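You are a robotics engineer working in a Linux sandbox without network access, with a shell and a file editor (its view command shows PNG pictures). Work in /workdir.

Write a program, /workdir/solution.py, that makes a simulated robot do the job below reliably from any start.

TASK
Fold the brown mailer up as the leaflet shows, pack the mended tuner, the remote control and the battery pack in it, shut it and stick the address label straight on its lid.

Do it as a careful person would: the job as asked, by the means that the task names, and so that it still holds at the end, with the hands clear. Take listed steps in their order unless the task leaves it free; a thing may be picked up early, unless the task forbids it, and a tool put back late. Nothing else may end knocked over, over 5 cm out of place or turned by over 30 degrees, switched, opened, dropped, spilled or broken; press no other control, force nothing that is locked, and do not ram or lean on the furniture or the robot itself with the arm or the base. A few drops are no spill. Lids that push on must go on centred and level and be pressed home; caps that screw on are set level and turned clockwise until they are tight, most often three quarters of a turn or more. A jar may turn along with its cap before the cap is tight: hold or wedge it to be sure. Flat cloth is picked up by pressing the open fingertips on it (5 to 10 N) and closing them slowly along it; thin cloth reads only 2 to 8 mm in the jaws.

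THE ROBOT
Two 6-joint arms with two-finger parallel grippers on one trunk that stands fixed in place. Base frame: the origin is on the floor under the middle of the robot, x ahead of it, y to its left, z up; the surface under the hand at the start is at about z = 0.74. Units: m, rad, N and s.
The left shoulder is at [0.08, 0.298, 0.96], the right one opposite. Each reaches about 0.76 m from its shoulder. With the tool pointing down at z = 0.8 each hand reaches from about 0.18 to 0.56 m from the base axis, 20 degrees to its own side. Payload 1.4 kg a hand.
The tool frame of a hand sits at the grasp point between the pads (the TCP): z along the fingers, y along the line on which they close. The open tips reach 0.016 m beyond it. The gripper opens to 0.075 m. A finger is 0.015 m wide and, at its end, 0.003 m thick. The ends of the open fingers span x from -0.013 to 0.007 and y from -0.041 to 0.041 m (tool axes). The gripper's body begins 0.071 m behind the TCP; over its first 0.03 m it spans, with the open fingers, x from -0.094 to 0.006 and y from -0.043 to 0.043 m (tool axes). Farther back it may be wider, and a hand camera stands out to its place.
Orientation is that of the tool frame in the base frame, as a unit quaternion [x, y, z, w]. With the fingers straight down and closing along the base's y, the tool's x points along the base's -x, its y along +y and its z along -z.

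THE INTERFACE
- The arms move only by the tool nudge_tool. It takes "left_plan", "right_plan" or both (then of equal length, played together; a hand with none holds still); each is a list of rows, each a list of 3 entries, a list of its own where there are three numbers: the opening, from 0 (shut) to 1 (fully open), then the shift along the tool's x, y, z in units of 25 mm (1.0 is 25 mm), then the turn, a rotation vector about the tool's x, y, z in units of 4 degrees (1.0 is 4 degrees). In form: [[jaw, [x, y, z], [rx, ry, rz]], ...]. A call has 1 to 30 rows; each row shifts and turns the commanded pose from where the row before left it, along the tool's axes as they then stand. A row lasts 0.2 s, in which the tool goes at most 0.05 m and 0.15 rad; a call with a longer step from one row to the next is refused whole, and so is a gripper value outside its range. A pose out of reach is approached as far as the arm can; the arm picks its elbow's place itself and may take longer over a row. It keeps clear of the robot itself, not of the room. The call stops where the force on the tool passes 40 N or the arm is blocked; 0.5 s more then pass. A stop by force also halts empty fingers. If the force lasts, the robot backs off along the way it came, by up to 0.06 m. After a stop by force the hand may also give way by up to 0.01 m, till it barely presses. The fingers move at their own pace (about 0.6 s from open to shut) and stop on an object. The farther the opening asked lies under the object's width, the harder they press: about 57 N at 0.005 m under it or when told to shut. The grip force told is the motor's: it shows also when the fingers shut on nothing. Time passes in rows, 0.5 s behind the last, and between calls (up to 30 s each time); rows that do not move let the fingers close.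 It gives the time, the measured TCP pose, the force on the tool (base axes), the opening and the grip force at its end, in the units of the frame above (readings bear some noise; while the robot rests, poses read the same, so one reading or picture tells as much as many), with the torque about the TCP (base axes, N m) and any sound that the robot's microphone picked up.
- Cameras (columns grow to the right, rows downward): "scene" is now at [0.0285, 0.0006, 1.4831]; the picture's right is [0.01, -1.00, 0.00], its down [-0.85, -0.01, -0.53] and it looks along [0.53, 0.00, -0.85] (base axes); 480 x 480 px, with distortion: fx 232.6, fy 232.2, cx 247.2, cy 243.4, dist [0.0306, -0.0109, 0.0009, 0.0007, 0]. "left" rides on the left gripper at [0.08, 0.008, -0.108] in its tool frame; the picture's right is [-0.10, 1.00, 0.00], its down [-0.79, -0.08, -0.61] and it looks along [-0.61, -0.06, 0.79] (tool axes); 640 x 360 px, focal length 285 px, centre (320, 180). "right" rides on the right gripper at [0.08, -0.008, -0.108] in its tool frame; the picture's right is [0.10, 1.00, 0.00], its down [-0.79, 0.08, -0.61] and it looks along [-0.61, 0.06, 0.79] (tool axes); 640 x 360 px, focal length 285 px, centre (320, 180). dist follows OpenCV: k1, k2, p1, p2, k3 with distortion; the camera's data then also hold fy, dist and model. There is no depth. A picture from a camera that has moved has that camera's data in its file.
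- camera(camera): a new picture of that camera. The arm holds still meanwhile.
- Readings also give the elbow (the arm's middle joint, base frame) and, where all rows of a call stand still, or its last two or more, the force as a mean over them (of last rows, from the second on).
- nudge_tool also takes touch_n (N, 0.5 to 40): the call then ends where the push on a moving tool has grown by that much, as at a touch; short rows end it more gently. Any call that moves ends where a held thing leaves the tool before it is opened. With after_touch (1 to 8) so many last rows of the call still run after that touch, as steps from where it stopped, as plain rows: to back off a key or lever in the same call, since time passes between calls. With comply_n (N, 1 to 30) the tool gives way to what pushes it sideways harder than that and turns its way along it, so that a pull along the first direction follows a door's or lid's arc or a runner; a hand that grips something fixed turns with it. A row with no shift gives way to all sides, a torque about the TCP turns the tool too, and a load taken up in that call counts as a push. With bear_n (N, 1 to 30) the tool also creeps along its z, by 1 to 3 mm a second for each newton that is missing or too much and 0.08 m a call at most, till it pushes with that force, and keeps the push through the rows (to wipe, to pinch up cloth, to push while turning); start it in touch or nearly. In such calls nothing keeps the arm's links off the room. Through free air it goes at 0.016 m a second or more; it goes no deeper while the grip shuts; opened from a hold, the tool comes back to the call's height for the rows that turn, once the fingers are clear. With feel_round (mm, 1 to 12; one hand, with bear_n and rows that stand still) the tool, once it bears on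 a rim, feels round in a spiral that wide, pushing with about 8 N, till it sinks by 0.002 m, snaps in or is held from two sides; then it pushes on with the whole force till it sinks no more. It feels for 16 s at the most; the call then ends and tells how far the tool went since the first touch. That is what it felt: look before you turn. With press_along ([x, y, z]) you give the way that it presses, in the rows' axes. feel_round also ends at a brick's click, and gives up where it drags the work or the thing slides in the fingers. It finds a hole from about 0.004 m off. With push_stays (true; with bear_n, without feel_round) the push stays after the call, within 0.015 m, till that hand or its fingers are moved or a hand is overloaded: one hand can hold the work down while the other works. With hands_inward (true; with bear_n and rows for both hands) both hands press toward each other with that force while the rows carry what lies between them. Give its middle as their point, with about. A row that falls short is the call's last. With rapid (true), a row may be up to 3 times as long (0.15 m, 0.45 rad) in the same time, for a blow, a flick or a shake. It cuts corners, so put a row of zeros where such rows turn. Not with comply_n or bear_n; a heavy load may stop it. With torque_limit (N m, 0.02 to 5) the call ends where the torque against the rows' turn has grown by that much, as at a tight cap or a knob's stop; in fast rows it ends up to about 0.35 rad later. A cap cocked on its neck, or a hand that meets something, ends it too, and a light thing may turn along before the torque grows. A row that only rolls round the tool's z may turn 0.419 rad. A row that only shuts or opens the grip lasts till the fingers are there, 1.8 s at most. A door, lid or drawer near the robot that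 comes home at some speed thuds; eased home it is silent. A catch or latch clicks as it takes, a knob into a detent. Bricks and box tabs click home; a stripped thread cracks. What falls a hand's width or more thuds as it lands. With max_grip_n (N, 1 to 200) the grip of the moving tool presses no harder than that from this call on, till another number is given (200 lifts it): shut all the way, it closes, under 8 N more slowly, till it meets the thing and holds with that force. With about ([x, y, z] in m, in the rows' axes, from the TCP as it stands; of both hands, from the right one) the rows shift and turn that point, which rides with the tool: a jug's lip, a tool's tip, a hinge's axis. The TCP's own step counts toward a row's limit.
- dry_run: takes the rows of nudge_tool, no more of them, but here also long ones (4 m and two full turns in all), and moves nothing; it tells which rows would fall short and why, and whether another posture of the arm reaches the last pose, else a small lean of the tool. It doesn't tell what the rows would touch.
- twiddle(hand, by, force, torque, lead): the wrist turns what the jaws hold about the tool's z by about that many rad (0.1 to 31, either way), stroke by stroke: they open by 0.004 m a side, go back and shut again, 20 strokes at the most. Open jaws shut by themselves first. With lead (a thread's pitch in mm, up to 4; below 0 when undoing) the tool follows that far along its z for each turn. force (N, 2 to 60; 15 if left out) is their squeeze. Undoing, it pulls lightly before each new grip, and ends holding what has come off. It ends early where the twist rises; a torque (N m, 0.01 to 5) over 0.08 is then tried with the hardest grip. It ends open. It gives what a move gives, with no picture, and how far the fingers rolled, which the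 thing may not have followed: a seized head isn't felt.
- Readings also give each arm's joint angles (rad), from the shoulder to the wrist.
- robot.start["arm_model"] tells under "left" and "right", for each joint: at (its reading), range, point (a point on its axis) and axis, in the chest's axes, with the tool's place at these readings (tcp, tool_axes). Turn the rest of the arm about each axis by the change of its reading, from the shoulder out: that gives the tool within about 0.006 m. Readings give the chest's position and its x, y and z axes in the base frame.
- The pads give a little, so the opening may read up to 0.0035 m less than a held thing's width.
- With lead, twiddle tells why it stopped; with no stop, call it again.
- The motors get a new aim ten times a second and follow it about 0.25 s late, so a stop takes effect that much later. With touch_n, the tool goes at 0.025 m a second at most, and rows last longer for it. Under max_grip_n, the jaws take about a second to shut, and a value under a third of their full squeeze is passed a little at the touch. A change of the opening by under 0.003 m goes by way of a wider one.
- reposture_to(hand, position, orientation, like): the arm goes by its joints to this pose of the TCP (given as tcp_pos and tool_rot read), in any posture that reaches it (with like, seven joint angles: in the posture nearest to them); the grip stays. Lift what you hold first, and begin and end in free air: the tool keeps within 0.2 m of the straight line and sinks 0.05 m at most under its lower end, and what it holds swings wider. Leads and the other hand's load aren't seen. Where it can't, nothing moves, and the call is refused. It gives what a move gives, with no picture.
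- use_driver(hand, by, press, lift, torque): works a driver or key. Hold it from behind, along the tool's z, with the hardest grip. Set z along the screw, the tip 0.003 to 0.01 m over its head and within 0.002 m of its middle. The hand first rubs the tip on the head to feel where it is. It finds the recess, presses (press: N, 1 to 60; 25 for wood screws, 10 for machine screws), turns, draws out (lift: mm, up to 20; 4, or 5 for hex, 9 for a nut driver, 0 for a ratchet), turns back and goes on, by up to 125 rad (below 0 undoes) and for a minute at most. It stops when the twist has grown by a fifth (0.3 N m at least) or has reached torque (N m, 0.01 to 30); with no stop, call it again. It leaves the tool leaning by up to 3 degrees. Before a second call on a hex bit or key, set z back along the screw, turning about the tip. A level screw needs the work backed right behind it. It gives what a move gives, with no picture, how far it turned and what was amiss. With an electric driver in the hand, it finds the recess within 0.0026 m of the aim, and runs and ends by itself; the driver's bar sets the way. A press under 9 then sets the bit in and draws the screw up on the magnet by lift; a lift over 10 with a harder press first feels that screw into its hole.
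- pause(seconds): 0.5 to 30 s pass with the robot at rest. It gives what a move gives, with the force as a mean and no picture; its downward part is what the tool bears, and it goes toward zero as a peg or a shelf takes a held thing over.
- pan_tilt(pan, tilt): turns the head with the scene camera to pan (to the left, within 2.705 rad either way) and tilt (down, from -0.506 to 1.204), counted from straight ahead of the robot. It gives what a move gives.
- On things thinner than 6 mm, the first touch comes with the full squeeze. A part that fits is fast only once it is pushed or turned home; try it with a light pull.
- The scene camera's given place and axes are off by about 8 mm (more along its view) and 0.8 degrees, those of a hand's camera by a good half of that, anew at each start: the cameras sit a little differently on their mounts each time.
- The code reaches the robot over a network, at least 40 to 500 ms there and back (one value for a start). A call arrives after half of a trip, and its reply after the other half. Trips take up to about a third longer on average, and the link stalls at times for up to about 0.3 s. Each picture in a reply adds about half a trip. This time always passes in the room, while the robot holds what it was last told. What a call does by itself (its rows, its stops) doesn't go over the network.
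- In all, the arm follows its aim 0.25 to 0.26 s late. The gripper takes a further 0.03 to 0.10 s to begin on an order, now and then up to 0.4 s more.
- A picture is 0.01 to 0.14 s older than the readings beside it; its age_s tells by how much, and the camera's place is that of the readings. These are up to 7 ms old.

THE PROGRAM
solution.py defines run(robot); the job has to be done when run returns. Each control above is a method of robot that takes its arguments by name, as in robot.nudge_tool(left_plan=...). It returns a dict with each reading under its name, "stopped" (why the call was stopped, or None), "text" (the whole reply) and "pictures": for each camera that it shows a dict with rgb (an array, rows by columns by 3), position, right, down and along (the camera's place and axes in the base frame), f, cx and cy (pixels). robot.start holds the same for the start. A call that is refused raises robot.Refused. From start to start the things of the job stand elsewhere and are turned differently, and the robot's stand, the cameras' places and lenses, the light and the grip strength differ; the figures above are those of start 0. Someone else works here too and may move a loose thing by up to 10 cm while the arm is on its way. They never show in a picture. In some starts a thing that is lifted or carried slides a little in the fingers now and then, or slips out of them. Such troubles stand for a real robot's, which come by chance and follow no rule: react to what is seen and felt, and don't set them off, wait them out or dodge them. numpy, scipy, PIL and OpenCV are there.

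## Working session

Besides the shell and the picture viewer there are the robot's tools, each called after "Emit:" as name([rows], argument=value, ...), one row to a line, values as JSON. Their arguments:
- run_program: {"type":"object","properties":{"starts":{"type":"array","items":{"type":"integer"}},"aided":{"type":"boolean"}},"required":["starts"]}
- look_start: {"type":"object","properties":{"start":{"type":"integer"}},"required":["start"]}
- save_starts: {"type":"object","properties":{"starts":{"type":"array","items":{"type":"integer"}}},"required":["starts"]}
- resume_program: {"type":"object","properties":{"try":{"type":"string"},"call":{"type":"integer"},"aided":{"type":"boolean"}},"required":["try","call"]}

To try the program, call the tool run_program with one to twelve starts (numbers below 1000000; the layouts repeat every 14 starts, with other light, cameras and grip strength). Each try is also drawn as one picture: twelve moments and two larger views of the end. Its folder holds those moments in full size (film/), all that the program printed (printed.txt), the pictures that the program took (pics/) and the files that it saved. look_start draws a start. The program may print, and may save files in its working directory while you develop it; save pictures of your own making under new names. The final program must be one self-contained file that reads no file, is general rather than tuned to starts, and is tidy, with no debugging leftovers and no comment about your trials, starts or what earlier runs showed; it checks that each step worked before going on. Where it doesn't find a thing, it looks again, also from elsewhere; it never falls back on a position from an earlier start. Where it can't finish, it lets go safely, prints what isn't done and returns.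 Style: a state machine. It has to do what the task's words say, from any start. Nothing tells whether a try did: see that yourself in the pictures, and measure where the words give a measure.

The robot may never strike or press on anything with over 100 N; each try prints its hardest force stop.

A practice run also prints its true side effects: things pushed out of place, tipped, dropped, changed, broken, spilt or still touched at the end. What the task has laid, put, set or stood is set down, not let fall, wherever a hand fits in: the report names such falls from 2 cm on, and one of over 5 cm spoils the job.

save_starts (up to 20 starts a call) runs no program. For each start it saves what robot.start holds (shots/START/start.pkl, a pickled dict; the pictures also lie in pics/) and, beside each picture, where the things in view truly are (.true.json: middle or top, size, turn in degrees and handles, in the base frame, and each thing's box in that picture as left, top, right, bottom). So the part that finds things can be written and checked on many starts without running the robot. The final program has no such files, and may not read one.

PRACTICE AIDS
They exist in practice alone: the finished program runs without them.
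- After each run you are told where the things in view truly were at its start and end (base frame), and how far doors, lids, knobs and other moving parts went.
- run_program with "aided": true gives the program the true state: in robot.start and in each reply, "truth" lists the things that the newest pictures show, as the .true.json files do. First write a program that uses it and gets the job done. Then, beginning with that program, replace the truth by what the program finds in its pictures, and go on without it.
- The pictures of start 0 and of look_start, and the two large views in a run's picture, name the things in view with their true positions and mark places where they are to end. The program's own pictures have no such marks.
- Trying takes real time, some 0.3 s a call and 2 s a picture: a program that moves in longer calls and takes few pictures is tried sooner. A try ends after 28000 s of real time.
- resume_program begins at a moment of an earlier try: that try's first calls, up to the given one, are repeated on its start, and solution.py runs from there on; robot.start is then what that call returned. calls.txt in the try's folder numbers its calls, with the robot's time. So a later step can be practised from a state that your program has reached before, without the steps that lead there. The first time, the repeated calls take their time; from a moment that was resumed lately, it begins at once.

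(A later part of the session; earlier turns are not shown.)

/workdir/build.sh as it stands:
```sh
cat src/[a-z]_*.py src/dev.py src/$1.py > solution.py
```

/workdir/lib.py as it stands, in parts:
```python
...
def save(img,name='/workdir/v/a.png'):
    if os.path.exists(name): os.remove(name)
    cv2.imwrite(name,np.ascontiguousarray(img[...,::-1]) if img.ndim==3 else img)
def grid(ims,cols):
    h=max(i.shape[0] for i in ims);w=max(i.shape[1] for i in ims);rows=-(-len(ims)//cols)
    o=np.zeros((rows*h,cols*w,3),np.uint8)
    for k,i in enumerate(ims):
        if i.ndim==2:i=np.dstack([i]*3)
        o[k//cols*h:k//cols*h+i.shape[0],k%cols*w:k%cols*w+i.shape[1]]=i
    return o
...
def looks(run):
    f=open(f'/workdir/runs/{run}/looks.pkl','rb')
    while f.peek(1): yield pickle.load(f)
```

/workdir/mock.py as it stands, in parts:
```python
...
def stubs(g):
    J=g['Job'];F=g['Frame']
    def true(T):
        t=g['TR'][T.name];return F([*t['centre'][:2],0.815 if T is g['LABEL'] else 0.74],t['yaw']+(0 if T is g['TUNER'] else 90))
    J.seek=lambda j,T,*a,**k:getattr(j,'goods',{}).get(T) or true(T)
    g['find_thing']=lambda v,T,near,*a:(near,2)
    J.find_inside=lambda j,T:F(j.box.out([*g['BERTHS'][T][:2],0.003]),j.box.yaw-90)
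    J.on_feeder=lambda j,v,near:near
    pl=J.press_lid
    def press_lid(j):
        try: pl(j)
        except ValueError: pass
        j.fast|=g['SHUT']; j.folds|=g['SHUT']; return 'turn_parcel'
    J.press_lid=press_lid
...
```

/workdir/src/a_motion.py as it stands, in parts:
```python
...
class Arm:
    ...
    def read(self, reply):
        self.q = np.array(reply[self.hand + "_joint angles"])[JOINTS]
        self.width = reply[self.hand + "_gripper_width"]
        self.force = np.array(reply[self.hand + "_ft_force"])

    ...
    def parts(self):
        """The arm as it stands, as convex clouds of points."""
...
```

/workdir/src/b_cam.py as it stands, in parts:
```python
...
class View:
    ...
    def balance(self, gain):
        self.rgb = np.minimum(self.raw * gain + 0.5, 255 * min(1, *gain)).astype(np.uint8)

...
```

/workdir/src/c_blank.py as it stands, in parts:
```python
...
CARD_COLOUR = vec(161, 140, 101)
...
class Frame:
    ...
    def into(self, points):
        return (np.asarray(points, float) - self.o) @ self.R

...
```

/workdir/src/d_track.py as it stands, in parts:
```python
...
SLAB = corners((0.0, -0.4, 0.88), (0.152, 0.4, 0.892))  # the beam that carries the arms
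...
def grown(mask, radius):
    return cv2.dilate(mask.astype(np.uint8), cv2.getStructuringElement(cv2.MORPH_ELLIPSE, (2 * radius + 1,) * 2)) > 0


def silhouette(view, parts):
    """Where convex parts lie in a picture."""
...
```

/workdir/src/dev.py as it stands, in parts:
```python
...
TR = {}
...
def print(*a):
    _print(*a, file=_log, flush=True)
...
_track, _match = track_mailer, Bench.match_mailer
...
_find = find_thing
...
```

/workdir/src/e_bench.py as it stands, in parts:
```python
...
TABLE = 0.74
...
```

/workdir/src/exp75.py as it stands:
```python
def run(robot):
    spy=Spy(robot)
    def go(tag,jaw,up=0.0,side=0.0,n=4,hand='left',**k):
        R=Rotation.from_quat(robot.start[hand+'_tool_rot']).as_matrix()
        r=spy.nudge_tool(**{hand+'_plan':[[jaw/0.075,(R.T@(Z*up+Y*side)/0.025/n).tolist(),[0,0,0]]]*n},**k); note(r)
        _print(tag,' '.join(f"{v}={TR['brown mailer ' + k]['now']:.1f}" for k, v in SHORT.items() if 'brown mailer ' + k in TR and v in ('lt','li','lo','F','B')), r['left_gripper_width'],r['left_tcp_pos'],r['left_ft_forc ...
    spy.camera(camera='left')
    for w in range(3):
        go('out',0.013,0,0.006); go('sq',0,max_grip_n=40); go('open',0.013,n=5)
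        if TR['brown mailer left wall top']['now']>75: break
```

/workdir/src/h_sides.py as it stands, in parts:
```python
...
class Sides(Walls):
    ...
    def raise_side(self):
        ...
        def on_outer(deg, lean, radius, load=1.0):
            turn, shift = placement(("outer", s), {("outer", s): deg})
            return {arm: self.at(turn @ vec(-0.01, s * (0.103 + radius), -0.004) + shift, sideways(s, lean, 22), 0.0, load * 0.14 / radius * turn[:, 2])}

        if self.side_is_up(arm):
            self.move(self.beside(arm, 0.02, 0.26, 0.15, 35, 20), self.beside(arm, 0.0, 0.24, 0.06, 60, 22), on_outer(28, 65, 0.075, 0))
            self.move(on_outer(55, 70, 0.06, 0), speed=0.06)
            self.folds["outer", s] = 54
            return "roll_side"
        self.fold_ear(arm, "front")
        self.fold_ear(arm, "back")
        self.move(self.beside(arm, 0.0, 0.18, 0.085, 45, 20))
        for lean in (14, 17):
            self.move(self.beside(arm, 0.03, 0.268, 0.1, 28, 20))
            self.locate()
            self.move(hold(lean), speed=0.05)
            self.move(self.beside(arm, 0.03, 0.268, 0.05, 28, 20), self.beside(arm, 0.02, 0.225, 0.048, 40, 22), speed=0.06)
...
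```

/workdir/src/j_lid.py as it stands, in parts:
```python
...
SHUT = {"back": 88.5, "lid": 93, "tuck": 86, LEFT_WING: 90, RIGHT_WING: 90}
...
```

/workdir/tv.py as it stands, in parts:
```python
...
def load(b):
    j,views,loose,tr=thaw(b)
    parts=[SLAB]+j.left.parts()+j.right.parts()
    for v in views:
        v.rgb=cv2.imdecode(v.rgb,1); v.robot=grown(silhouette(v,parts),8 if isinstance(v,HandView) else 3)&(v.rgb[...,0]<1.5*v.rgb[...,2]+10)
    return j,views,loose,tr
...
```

```bash
cd /workdir && for r in runs/105_start* runs/111_start*; do echo ${r:5} $(awk '/^## raise_side/{n++} n==1&&/raise_side\+(2[4-9]|3)/{print} /^## roll_side/{m++} /^## latch/{if(m==1)exit} m==1' $r/log.txt | grep -v LOOK | grep -o "\b\(lt\|li\)=[0-9]*\|roll_side+[0-9]*" | sed 's/roll_side//' | tr '\n' ' '); done; python3 - <<'E'
import glob,os,cv2,numpy as np
from lib import save,grid
ims=[]
for run,cs in (('118_start149',(291,297)),('118_start150',(288,293))):
    calls=[int(l.split()[0]) for l in open(f'runs/{run}/calls.txt') if l.split()[-1]=='camera']
    P=sorted([f for f in glob.glob(f'runs/{run}/pics/*.png') if not os.path.basename(f).startswith('000')],key=lambda f:int(os.path.basename(f).split('_')[0]))
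    for c in cs:
        im=cv2.imread(P[calls.index(c)])[::-1,::-1,::-1][120:360,230:550]
        ims.append(cv2.resize(np.clip(255*(im/255.)**0.6,0,255).astype(np.uint8),None,fx=2,fy=2,interpolation=cv2.INTER_CUBIC))
save(grid(ims,2))
E
```

```text
105_start56 lt=2 li=2 lt=0 li= +16 +18 lt=69 li=12 +21 lt=99 li=32 +22 lt=70 li=103 +23 li=111
105_start57
105_start58 lt=2 li=2 lt= li= +16 +18 lt=69 li=12 +21 lt=100 li=22 +22 lt=71 li=103 +23 li=109
105_start59 lt=3 li=2 lt=0 li=0 +16 +18 lt=63 li=13 +21 lt=99 li=22 +22 lt=72 li=101 +23 lt=76 li=104
105_start61 lt=3 li=2 lt= li= +16 +18 lt=69 li=12 +21 lt=99 li=24 +22 lt=71 li=103 +23 lt=69 li=111
105_start62 lt=2 li=1 lt=1 +16 +18 lt=56 li=13 +21 lt=100 li=18 +22 lt=72 li=100 +23 lt=69 li=111
105_start63 lt=4 li=2 lt=0 li=0 +16 +18 lt=67 li=12 +21 lt=99 li=22 +22 lt=69 li=106 +23 lt=75 li=105
105_start64 lt=3 li=2 lt=0 li=0 +16 +18 lt=68 li=12 +21 lt=98 li=24 +22 lt=70 li=104 +23 li=111
105_start65 lt=2 li=1 lt=0 li= +16 +18 lt=66 li=13 +21 lt=69 li=57 +22 li=112 +23 lt=72 li=108
105_start66 lt=2 li=1 lt=1 +16 +18 lt=56 li=13 +21 lt=99 li=18 +22 lt=73 li=98 +23 li=107
105_start68 lt=2 lt= +16 +18 lt=58 li=17 +21 lt=66 li=60 +22 lt=63 li=116 +23 lt=62 li=118
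105_start69 lt=2 li=2 lt= li= +16 +18 lt=64 li=12 +21 lt=99 li=22 +22 lt=72 li=100 +23 lt=69 li=111
111_start112 lt=2 li=2 lt=0 li= +16 +18 lt=65 li=15 +21 lt=66 li=60 +22 lt=67 li=113 +23
111_start113 lt=2 li=1 lt= li= +16 +18 lt=64 li=11 +21 lt=100 li=20 +22 lt=71 li=103 +23 lt=70 li=110
111_start116 lt=3 li=2 lt= li= +16 +18 lt=65 li=13 +21 lt=69 li=56 +22 li=112 +23 lt=67 li=113
111_start118 +16 +18 lt=64 li=13 +21 lt=99 li=22 +22 lt=71 li=102 +23 li=108
111_start119 lt=1 lt= +16 +18 lt=68 li=11 +21 lt=100 li=22 +22 lt=72 li=101 +23 lt=74 li=106
111_start120 lt=2 li=1 lt=0 +16 +18 lt=49 li=23 +21 lt=51 li=70 +22 lt=57 li=121 +23 lt=58
111_start121 +16 +18 lt=65 li=13 +21 lt=73 li=55 +22 lt=69 li=106 +23 li=112
111_start122 lt=2 li=1 lt=0 li=0 +16 +18 lt=63 li=13 +21 lt=100 li=18 +22 lt=71 li=103 +23 li=109
111_start124 lt=2 li=1 lt= li= +16 +18 lt=64 li=13 +21 lt=99 li=24 +22 lt=70 li=105 +23 li=111
111_start129 lt=2 li=2 lt= li= +16 +18 lt=68 li=11 +21 lt=99 li=22 +22 lt=71 li=102 +23 lt=69 li=111
111_start132 lt=3 li=1 lt=1 +16 +18 lt=59 li=13 +21 lt=68 li=55 +22 lt=67 li=113 +23 lt=66 li=114
111_start146 li= +16 +18 lt=60 li=13 +21 lt=100 li=20 +22 lt=72 li=101 +23 li=109
```

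View /workdir/v/a.png

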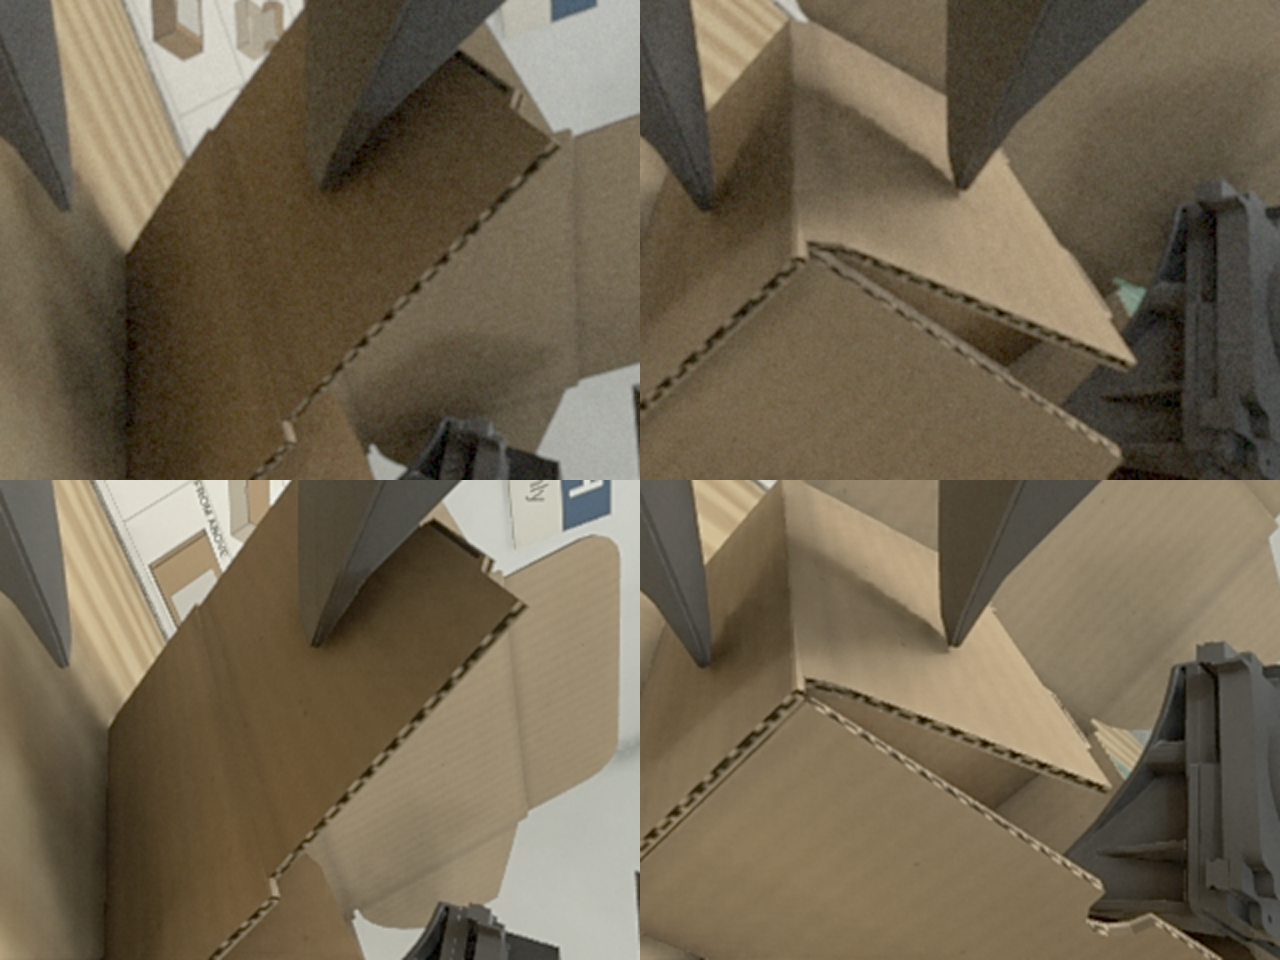

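```bash
cd /workdir && python3 - <<'E'
s=open('src/exp75.py').read()
s=s[:s.index("    for w in")]+'''    go('ease',0.013,0.004)
    go('rup',0,0.025,hand='right'); go('ropen',0.0095,hand='right')
    for w in range(4):
        go('sq',0,max_grip_n=40); go('open',0.013,n=5)
        if TR['brown mailer left wall top']['now']>75: break
        go('rup',0.0095,0.012,hand='right')
'''
s=s.replace("r['left_ft_force'],","r['left_ft_force'],r['right_ft_force'],r['stopped'],")
open('src/exp75.py','w').write(s)
E
bash build.sh exp75
```

```text
(no output)
```

Emit:
resume_program(try="118_start149", call=313, aided=true)

```text
start 149: the program ran to its end; ended at 548 s after 6 calls; force stops 1, the hardest at 40 N; side effects: parcel right back ear is still touched; parcel right front ear is still touched; parcel left roll is still touched; picture: runs/126_start149/film.png
truly, at the start (base frame, m): brown mailer middle [0.355, 0.123, 0.741], turned -97.0 degrees; mended tuner middle [0.639, 0.32, 0.749], turned -2.0 degrees; brown mailer inside top [0.359, 0.123, 0.743], turned -97.0 degrees; remote control middle [0.323, 0.42, 0.748], turned -74.0 degrees; battery pack middle [0.601, 0.417, 0.748], turned -97.0 degrees; address label middle [0.317, -0.223, 0.815], turned -112.0 degrees; brown mailer right front ear middle [0.24, 0.008, 0.741], turned to -0.0 degrees (shut 90.0, open 0.0); brown mailer right outer wall middle [0.337, -0.016, 0.741], turned to 0.0 degrees (shut 90.0, open 0.0); brown mailer right wall top middle [0.332, -0.055, 0.741], turned to 0.0 degrees (shut 90.0, open 0.0); brown mailer left inner wall middle [0.383, 0.341, 0.741], turned to 0.0 degrees (shut 90.0, open 0.0); brown mailer right inner wall middle [0.327, -0.094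, 0.741], turned to 0.0 degrees (shut 90.0, open 0.0); brown mailer left wall top middle [0.378, 0.302, 0.741], turned to 0.0 degrees (shut 90.0, open 0.0); brown mailer left outer wall middle [0.373, 0.262, 0.741], turned to -0.0 degrees (shut 90.0, open 0.0); brown mailer left front ear middle [0.273, 0.264, 0.741], turned to -0.0 degrees (shut 90.0, open 0.0); brown mailer front wall middle [0.255, 0.136, 0.741], turned to 0.0 degrees (shut 90.0, open 0.0); brown mailer right back ear middle [0.437, -0.017, 0.741], turned to 0.0 degrees (shut 90.0, open 0.0)
truly, at the end (base frame, m): brown mailer middle [0.413, 0.116, 0.741], turned -90.0 degrees; mended tuner middle [0.494, 0.435, 0.749], turned 17.0 degrees; brown mailer inside top [0.417, 0.116, 0.743], turned -90.0 degrees; remote control middle [0.323, 0.42, 0.748], turned -74.0 degrees; battery pack middle [0.588, 0.453, 0.748], turned -73.0 degrees; address label middle [0.317, -0.223, 0.815], turned -112.0 degrees; brown mailer left outer wall middle [0.413, 0.219, 0.778], turned to 89.8 degrees (shut 90.0, open 0.0); brown mailer left inner wall middle [0.413, 0.212, 0.78], turned to 102.3 degrees (shut 90.0, open 0.0); brown mailer right back ear middle [0.448, 0.013, 0.776], turned to 85.2 degrees (shut 90.0, open 0.0); brown mailer left front ear middle [0.378, 0.216, 0.777], turned to 89.6 degrees (shut 90.0, open 0.0); brown mailer right outer wall middle [0.413, -0.024, 0.743], turned to 2.9 degrees (shut 90.0, open 0.0); brown mailer right front ear middle [0.377, 0.014, 0.777], turned to 85.7 degrees (shut 90.0, open 0.0); brown mailer left wall top middle [0.413, 0.216, 0.815], turned to 77.0 degrees (shut 90.0, open 0.0); brown mailer right wall top middle [0.413, -0.064, 0.745], turned to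 -0.0 degrees (shut 90.0, open 0.0); brown mailer front wall middle [0.349, 0.116, 0.778], turned to 89.1 degrees (shut 90.0, open 0.0); brown mailer right inner wall middle [0.413, -0.103, 0.747], turned to -0.1 degrees (shut 90.0, open 0.0)
truly, parts that move: brown mailer right front ear turns from 90 (shut) to 0 (open) degrees: -0 at the start, -0 to 92 on the way, 85.7 at the end; brown mailer right outer wall turns from 90 (shut) to 0 (open) degrees: 0 at the start, 0 to 3 on the way, 2.9 at the end; brown mailer right wall top turns from 90 (shut) to 0 (open) degrees: 0 at the start, 0 to 0 on the way, -0 at the end; brown mailer left inner wall turns from 90 (shut) to 0 (open) degrees: 0 at the start, 0 to 107.4 on the way, 102.3 at the end; brown mailer right inner wall turns from 90 (shut) to 0 (open) degrees: 0 at the start, -0.1 to 0 on the way, -0.1 at the end; brown mailer left wall top turns from 90 (shut) to 0 (open) degrees: 0 at the start, 0 to 77.7 on the way, 77 at the end; brown mailer left outer wall turns from 90 (shut) to 0 (open) degrees: -0 at the start, -0 to 90.2 on the way, 89.8 at the end; brown mailer left front ear turns from 90 (shut) to 0 (open) degrees: -0 at the start, -0 to 89.8 on the way, 89.6 at the end
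ease F=91.1 B=91.1 lo=89.8 lt=69.6 li=107.4 0.0128 [0.4066, 0.2158, 0.7605] [-4.5, 0.6, 30.5] [-0.6, -3.7, 13.7] None []
rup F=91.1 B=91.0 lo=89.8 lt=69.6 li=107.4 0.0129 [0.4065, 0.2158, 0.7606] [-4.7, 0.8, 31.6] [0.8, -3.8, 2.7] None []
ropen F=91.1 B=91.0 lo=89.8 lt=69.6 li=107.4 0.0129 [0.4066, 0.2158, 0.7606] [-4.6, 1.4, 29.5] [1.7, -1.5, 5.4] None []
sq F=89.0 B=91.0 lo=90.2 lt=77.7 li=102.6 0.0087 [0.4103, 0.2155, 0.7655] [-4.2, 1.6, 8.6] [-0.4, -1.3, 2.7] stopped in row 2 (left hand): the force on the tool passed its limit at 40 N (the readings are from after the stop); the commanded pose is now the measured one []
open F=89.1 B=91.0 lo=89.8 lt=77.0 li=102.3 0.0128 [0.411, 0.2149, 0.7664] [-0.7, 1.0, 1.4] [-0.4, -0.6, 1.4] None []
```

```bash
cd /workdir
cat lk.py | head -30; cat lib.py | head -30; grep -n "class HandView" -A22 src/*.py | cut -d: -f3- | cut -d- -f3- | head -40
```

```text
"""lk.py RUN:call:lrs ... : plain pictures of looks"""
from tv import *
ims=[]
for a in sys.argv[1:]:
    r,c,w=a.split(':')
    for n,tag,b in looks(r):
        if n==int(c):
            j,views,loose,tr=load(b);c=views[2].project(j.box.out((0.02,0,0.05))).astype(int)
            for k in w: ims.append(np.clip(255*({'l':views[0].rgb[::-1,::-1],'r':views[1].rgb[::-1,::-1],'s':cv2.resize(views[2].rgb[c[1]-45:c[1]+45,c[0]-80:c[0]+80],None,fx=4,fy=4,interpolation=cv2.INTER_CUBIC)}[k]/255.)**0.7,0,255).astype(np.uint8))
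            break
save(grid(ims,2))
"""offline access to the program's code: from lib import *"""
import os,sys
os.makedirs('/tmp/lib',exist_ok=True); _d=os.getcwd(); os.chdir('/tmp/lib')
import glob as _g
_src=''.join(open(os.environ.get('TRACK',f) if f.endswith('d_track.py') else f).read() for f in sorted(_g.glob('/workdir/src/[a-z]_*.py'))+['/workdir/src/dev.py'])
for _a in os.environ.get('SUBS','').split(';;'):
    if _a: _x,_y=_a.split('=>'); assert _x in _src,_x; _src=_src.replace(_x,_y)
exec(compile(_src,'src','exec')); os.chdir(_d); print=_print
def save(img,name='/workdir/v/a.png'):
    if os.path.exists(name): os.remove(name)
    cv2.imwrite(name,np.ascontiguousarray(img[...,::-1]) if img.ndim==3 else img)
def grid(ims,cols):
    h=max(i.shape[0] for i in ims);w=max(i.shape[1] for i in ims);rows=-(-len(ims)//cols)
    o=np.zeros((rows*h,cols*w,3),np.uint8)
    for k,i in enumerate(ims):
        if i.ndim==2:i=np.dstack([i]*3)
        o[k//cols*h:k//cols*h+i.shape[0],k%cols*w:k%cols*w+i.shape[1]]=i
    return o
import json
def shot(n):
    st=pickle.load(open(f'/workdir/shots/{n}/start.pkl','rb'));T={}
    for c in ['scene','left','right']:
        for t in json.load(open(f'/workdir/shots/{n}/pics/000_{c}.true.json'))['things']: T[t['name']]=t
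    t=T['brown mailer'];return st,T,Frame([*t['centre'][:2],0.74],t['yaw']+90)
def topview(v,B,us,vs,step,z=0.0):
    u,w=np.meshgrid(np.arange(us[1],us[0],-step),np.arange(vs[1],vs[0],-step),indexing='ij')
    return v.warp(B.out(np.stack([u,w,np.full_like(u,z)],-1))).copy()
def looks(run):
    f=open(f'/workdir/runs/{run}/looks.pkl','rb')
    while f.peek(1): yield pickle.load(f)
class HandView(View):
    """A hand camera's picture, placed by the arm's corrected geometry."""
    doubt = (0.015, 0.06)


        super().__init__(picture)
        p, R, _ = arm.fk(arm.q)
        self.arm, self.q, self.width = arm, arm.q - PLAY * arm.way, arm.width
        self.on_tool = R.T @ (self.p - p), R.T @ self.R
        self.place()


]) @ self.on_tool[1]


        p, R, _ = self.arm.true_fk(self.q)
        place, axes = self.mounted()
        self.p, self.R = p + R @ place, R @ axes



    return np.array([[0.0065, s * (width / 2 + 0.0012), 0.0] for s in (1, -1)])
```

```bash
cd /workdir && cat > hold.py <<'E'
from tv import *
import lib,glob,sys
def shift(j,view,thing,fake=0.0):
    taken,now=j.trail[0],j.left.now
    turn=taken.R@now.R.T
    view=copy(view); view.p,view.R=taken.p+turn@(view.p-now.p),turn@view.R
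    grip=Frame([*taken.p[:2],TABLE],np.degrees(np.arctan2(-taken.R[0,1],taken.R[1,1])))
    f,m=lib._find(view,thing,grip,0.07,5)
    return (grip.into(f.o)[:2]*1e3).round(),round(float(m),2),round(np.degrees(np.arcsin(taken.R[2,0])))
def mark(j,view):
    grey = view.rgb[..., 0] < 1.5 * view.rgb[..., 2] + 10
    view.robot = grown(silhouette(view, [SLAB] + j.left.parts() + j.right.parts()), 8) & grey
keep=[]
for d in sorted(sum([glob.glob(f'runs/{r}_start*') for r in sys.argv[1:]],[])):
    out=[]
    for n,tag,b in looks(d[5:]):
        if tag.startswith('pack'):
            j,views,loose,tr=load(b); mark(j,views[0])
            out.append(f'{j.carried.name[:3]} %s m%s p%s'%shift(j,views[0],j.carried))
            if j.carried.name.startswith('rem'): keep.append((j,views[0]))
    print(d[5:],' | '.join(out))
im=cv2.imread('runs/118_start145/pics/608_left.png')[...,::-1]
for j,v in keep[:8]:
    v.rgb=v.raw=np.ascontiguousarray(im); v.balance(CARD_COLOUR/np.median(cv2.imread('runs/118_start145/pics/744_left.png')[...,::-1][60:150,250:380].reshape(-1,3),0)); mark(j,v); print('145:',shift(j,v,j.carried))
E
python3 hold.py 102 105 111
```

```text
102_start43 men [10.  1.] m1.23 p-20 | bat [6. 3.] m1.21 p-20 | bat [6. 3.] m1.17 p-20 | rem [3. 1.] m0.78 p-20
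102_start44 men [8. 3.] m0.86 p-20 | bat [5. 4.] m1.23 p-25 | rem [9. 0.] m0.55 p-20
102_start45 men [ 3. -1.] m1.2 p-20 | bat [5. 1.] m1.45 p-20 | rem [10. -1.] m1.06 p-20
102_start46 men [-0.  3.] m1.09 p-20 | bat [ 6. -4.] m1.11 p-20 | rem [6. 0.] m1.04 p-20
102_start47 men [7. 1.] m1.02 p-20 | bat [3. 3.] m1.29 p-20 | rem [12.  0.] m0.65 p-20
102_start48 
102_start49 men [3. 1.] m1.31 p-20 | bat [ 4. -4.] m1.23 p-20 | rem [-5.  1.] m1.02 p-20
102_start50 men [3. 0.] m1.23 p-20 | bat [6. 1.] m1.42 p-20 | rem [-6. -0.] m1.01 p-20
102_start51 men [5. 2.] m1.08 p-20 | bat [2. 1.] m1.36 p-20 | rem [8. 1.] m0.73 p-20
102_start52 men [6. 4.] m1.1 p-20 | bat [ 6. -2.] m1.22 p-30 | rem [7. 1.] m1.02 p-20
102_start53 men [16. -0.] m1.26 p-20 | bat [ 3. -0.] m1.19 p-45 | rem [11.  0.] m0.73 p-20
102_start55 men [ 4. -0.] m1.34 p-20 | bat [ 4. -2.] m1.31 p-20 | rem [ 3. -1.] m1.12 p-10
105_start56 men [6. 2.] m1.08 p-30 | bat [5. 4.] m1.25 p-20 | rem [3. 1.] m0.67 p-20
105_start57 
105_start58 men [5. 4.] m0.75 p-20 | bat [5. 6.] m1.15 p-25 | rem [7. 1.] m0.52 p-20
105_start59 men [9. 0.] m1.13 p-20 | bat [8. 1.] m1.21 p-20 | rem [ 8. -0.] m1.13 p-20
105_start61 men [4. 0.] m0.94 p-20 | bat [ 5. -0.] m1.11 p-20 | rem [3. 0.] m0.58 p-20
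105_start62 men [ 4. -0.] m1.26 p-20 | bat [7. 1.] m1.3 p-35 | rem [9. 0.] m0.97 p-20
105_start63 men [-1. -0.] m1.34 p-20 | bat [0. 0.] m1.25 p-20 | rem [-7. -0.] m1.1 p-20
105_start64 men [7. 0.] m1.27 p-20 | bat [5. 2.] m1.26 p-20 | rem [8. 0.] m1.15 p-20
105_start65 men [ 7. -0.] m1.14 p-20 | bat [3. 1.] m1.24 p-20 | rem [3. 0.] m0.8 p-20
105_start66 men [7. 0.] m1.3 p-20 | bat [11. -0.] m1.45 p-30 | rem [ 3. -1.] m1.19 p-20
105_start68 men [9. 1.] m1.08 p-20 | bat [ 5. -3.] m1.27 p-35 | rem [ 8. -0.] m0.77 p-20
105_start69 men [-2.  1.] m1.14 p-20 | bat [ 5. -6.] m1.12 p-20 | rem [ 1. -1.] m0.91 p-10
111_start112 men [6. 0.] m1.17 p-35 | bat [6. 2.] m1.24 p-20 | rem [6. 0.] m0.75 p-20
111_start113 men [11. -0.] m1.13 p-20 | bat [ 6. -0.] m1.26 p-20 | rem [ 8. -0.] m0.83 p-20
111_start116 men [9. 0.] m1.38 p-20 | bat [4. 3.] m1.25 p-20 | rem [7. 0.] m1.06 p-20
111_start118 men [3. 1.] m1.28 p-20 | bat [6. 1.] m1.41 p-35 | rem [8. 1.] m1.01 p-20
111_start119 men [2. 1.] m1.32 p-20 | bat [ 3. -0.] m1.25 p-20 | rem [-4. -0.] m1.1 p-20
111_start120 men [ 5. -0.] m1.22 p-20 | bat [9. 2.] m1.2 p-20 | rem [-1. -0.] m1.09 p-20
111_start121 men [13. -0.] m1.23 p-20 | bat [1. 0.] m1.22 p-20 | rem [0. 0.] m0.71 p-20
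111_start122 men [ 1. -0.] m1.35 p-20 | bat [9. 2.] m1.21 p-20 | rem [11. -1.] m1.12 p-20
111_start124 men [7. 1.] m1.11 p-20 | bat [ 2. -1.] m1.45 p-35 | rem [8. 1.] m0.79 p-20
111_start129 men [9. 1.] m1.26 p-20 | bat [6. 3.] m1.19 p-20 | rem [9. 0.] m1.12 p-20
111_start132 men [1. 2.] m1.24 p-20 | bat [ 7. -0.] m1.36 p-35 | rem [1. 0.] m0.95 p-20
111_start146 men [-0.  5.] m1.09 p-20 | bat [10. -0.] m1.3 p-35 | rem [10. -0.] m0.96 p-20
145: (array([75., -3.]), 0.55, -20)
145: (array([70., -6.]), 0.68, -20)
145: (array([71., -3.]), 0.57, -20)
145: (array([68., -4.]), 0.56, -20)
145: (array([78., -1.]), 0.46, -20)
145: (array([77., -3.]), 0.68, -20)
145: (array([73., -5.]), 0.59, -20)
145: (array([78., -4.]), 0.62, -20)
```

```bash
cd /workdir && cat > shut.py <<'E'
from tv import *
import lib,glob,sys
for d in sorted(sum([glob.glob(f'runs/{r}_start*') for r in sys.argv[1:]],[])):
    out=[]
    for n,tag,b in looks(d[5:]):
        if tag.startswith('press_lid'):
            j,views,loose,tr=load(b)
            B,f,q=lib._track(views,j.box,{**j.folds,**SHUT,**j.fast},{"back":6,"lid":10})
            g=lambda k:tr.get('brown mailer '+k,{}).get('now',0)
            out.append(f"B{f['back']:.1f} L{f['lid']:.1f} sum {f['back']+f['lid']:.1f} true {g('back wall')} {g('lid')} z{tr['brown mailer lid']['centre'][2]} q{q:.2f}")
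    print(d[5:],' | '.join(out), [l[l.index('| le'):].strip() for l in open(d+'/log.txt') if 'press_lid+1:' in l])
E
python3 shut.py 105 111
```

```text
105_start56 B90.6 L95.9 sum 186.5 true 91.0 91.1 z0.812 q0.48 ['| le(4,-2,-4)F(1,0,12)']
105_start57  []
105_start58 B81.6 L101.1 sum 182.7 true 89.8 92.3 z0.812 q0.40 ['| le(5,0,-4)F(1,0,10)']
105_start59 B82.8 L99.0 sum 181.8 true 91.0 91.1 z0.812 q0.44 ['| le(-3,2,-6)F(2,-2,9)']
105_start61 B85.3 L96.1 sum 181.4 true 91.0 91.1 z0.812 q0.41 ['| le(5,-2,-3)F(1,0,11)']
105_start62 B86.6 L94.1 sum 180.7 true 91.0 91.1 z0.812 q0.44 ['| le(1,-1,-4)F(1,-1,10)']
105_start63 B80.6 L100.1 sum 180.7 true 91.0 91.1 z0.812 q0.42 ['| le(-1,0,-5)F(2,0,12)']
105_start64 B86.6 L95.6 sum 182.2 true 91.0 83.6 z0.82 q0.49 ['| le(8,-4,4)F(-1,1,13)']
105_start65 B91.3 L94.4 sum 185.7 true 91.0 91.1 z0.812 q0.52 ['| le(5,0,-4)F(1,0,10)']
105_start66 B84.7 L97.8 sum 182.5 true 91.0 91.1 z0.812 q0.39 ['| le(2,1,-4)F(2,-2,7)']
105_start68 B91.7 L94.7 sum 186.3 true 91.0 91.1 z0.812 q0.46 ['| le(4,-3,-4)F(1,-1,9)']
105_start69 B83.4 L100.6 sum 184.0 true 91.0 82.5 z0.821 q0.48 ['| le(7,-6,6)F(0,1,15)']
111_start112 B86.1 L95.7 sum 181.8 true 91.0 91.1 z0.812 q0.40 ['| le(4,-1,-3)F(2,0,13)']
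111_start113 B85.3 L95.7 sum 181.1 true 91.0 91.1 z0.812 q0.47 ['| le(-2,1,-5)F(2,-1,9)']
111_start116 B83.5 L101.8 sum 185.3 true 91.0 91.1 z0.812 q0.44 ['| le(0,1,-4)F(0,-1,10)']
111_start118 B83.2 L101.4 sum 184.6 true 91.0 91.1 z0.812 q0.41 ['| le(1,-2,-4)F(1,0,9)']
111_start119 B89.9 L91.1 sum 181.0 true 91.0 91.1 z0.812 q0.43 ['| le(-1,-1,-5)F(2,-1,11)']
111_start120 B79.6 L101.3 sum 180.9 true 91.0 91.1 z0.812 q0.43 ['| le(1,2,-7)F(0,0,8)']
111_start121 B82.7 L98.3 sum 181.0 true 91.0 91.1 z0.812 q0.42 ['| le(5,0,-4)F(0,0,10)']
111_start122 B82.2 L99.9 sum 182.1 true 91.0 91.1 z0.812 q0.41 ['| le(2,-1,-5)F(0,-1,8)']
111_start124 B91.4 L95.0 sum 186.4 true 91.0 91.1 z0.812 q0.48 ['| le(6,-1,-4)F(0,0,9)']
111_start129 B82.6 L99.1 sum 181.7 true 90.4 91.7 z0.812 q0.45 ['| le(0,-1,-5)F(1,-1,10)']
111_start132 B84.0 L99.3 sum 183.3 true 91.0 91.1 z0.812 q0.44 ['| le(2,-2,-4)F(1,-1,11)']
111_start146 B83.5 L101.8 sum 185.3 true 90.7 91.5 z0.812 q0.42 ['| le(3,-3,-3)F(1,-1,10)']
```

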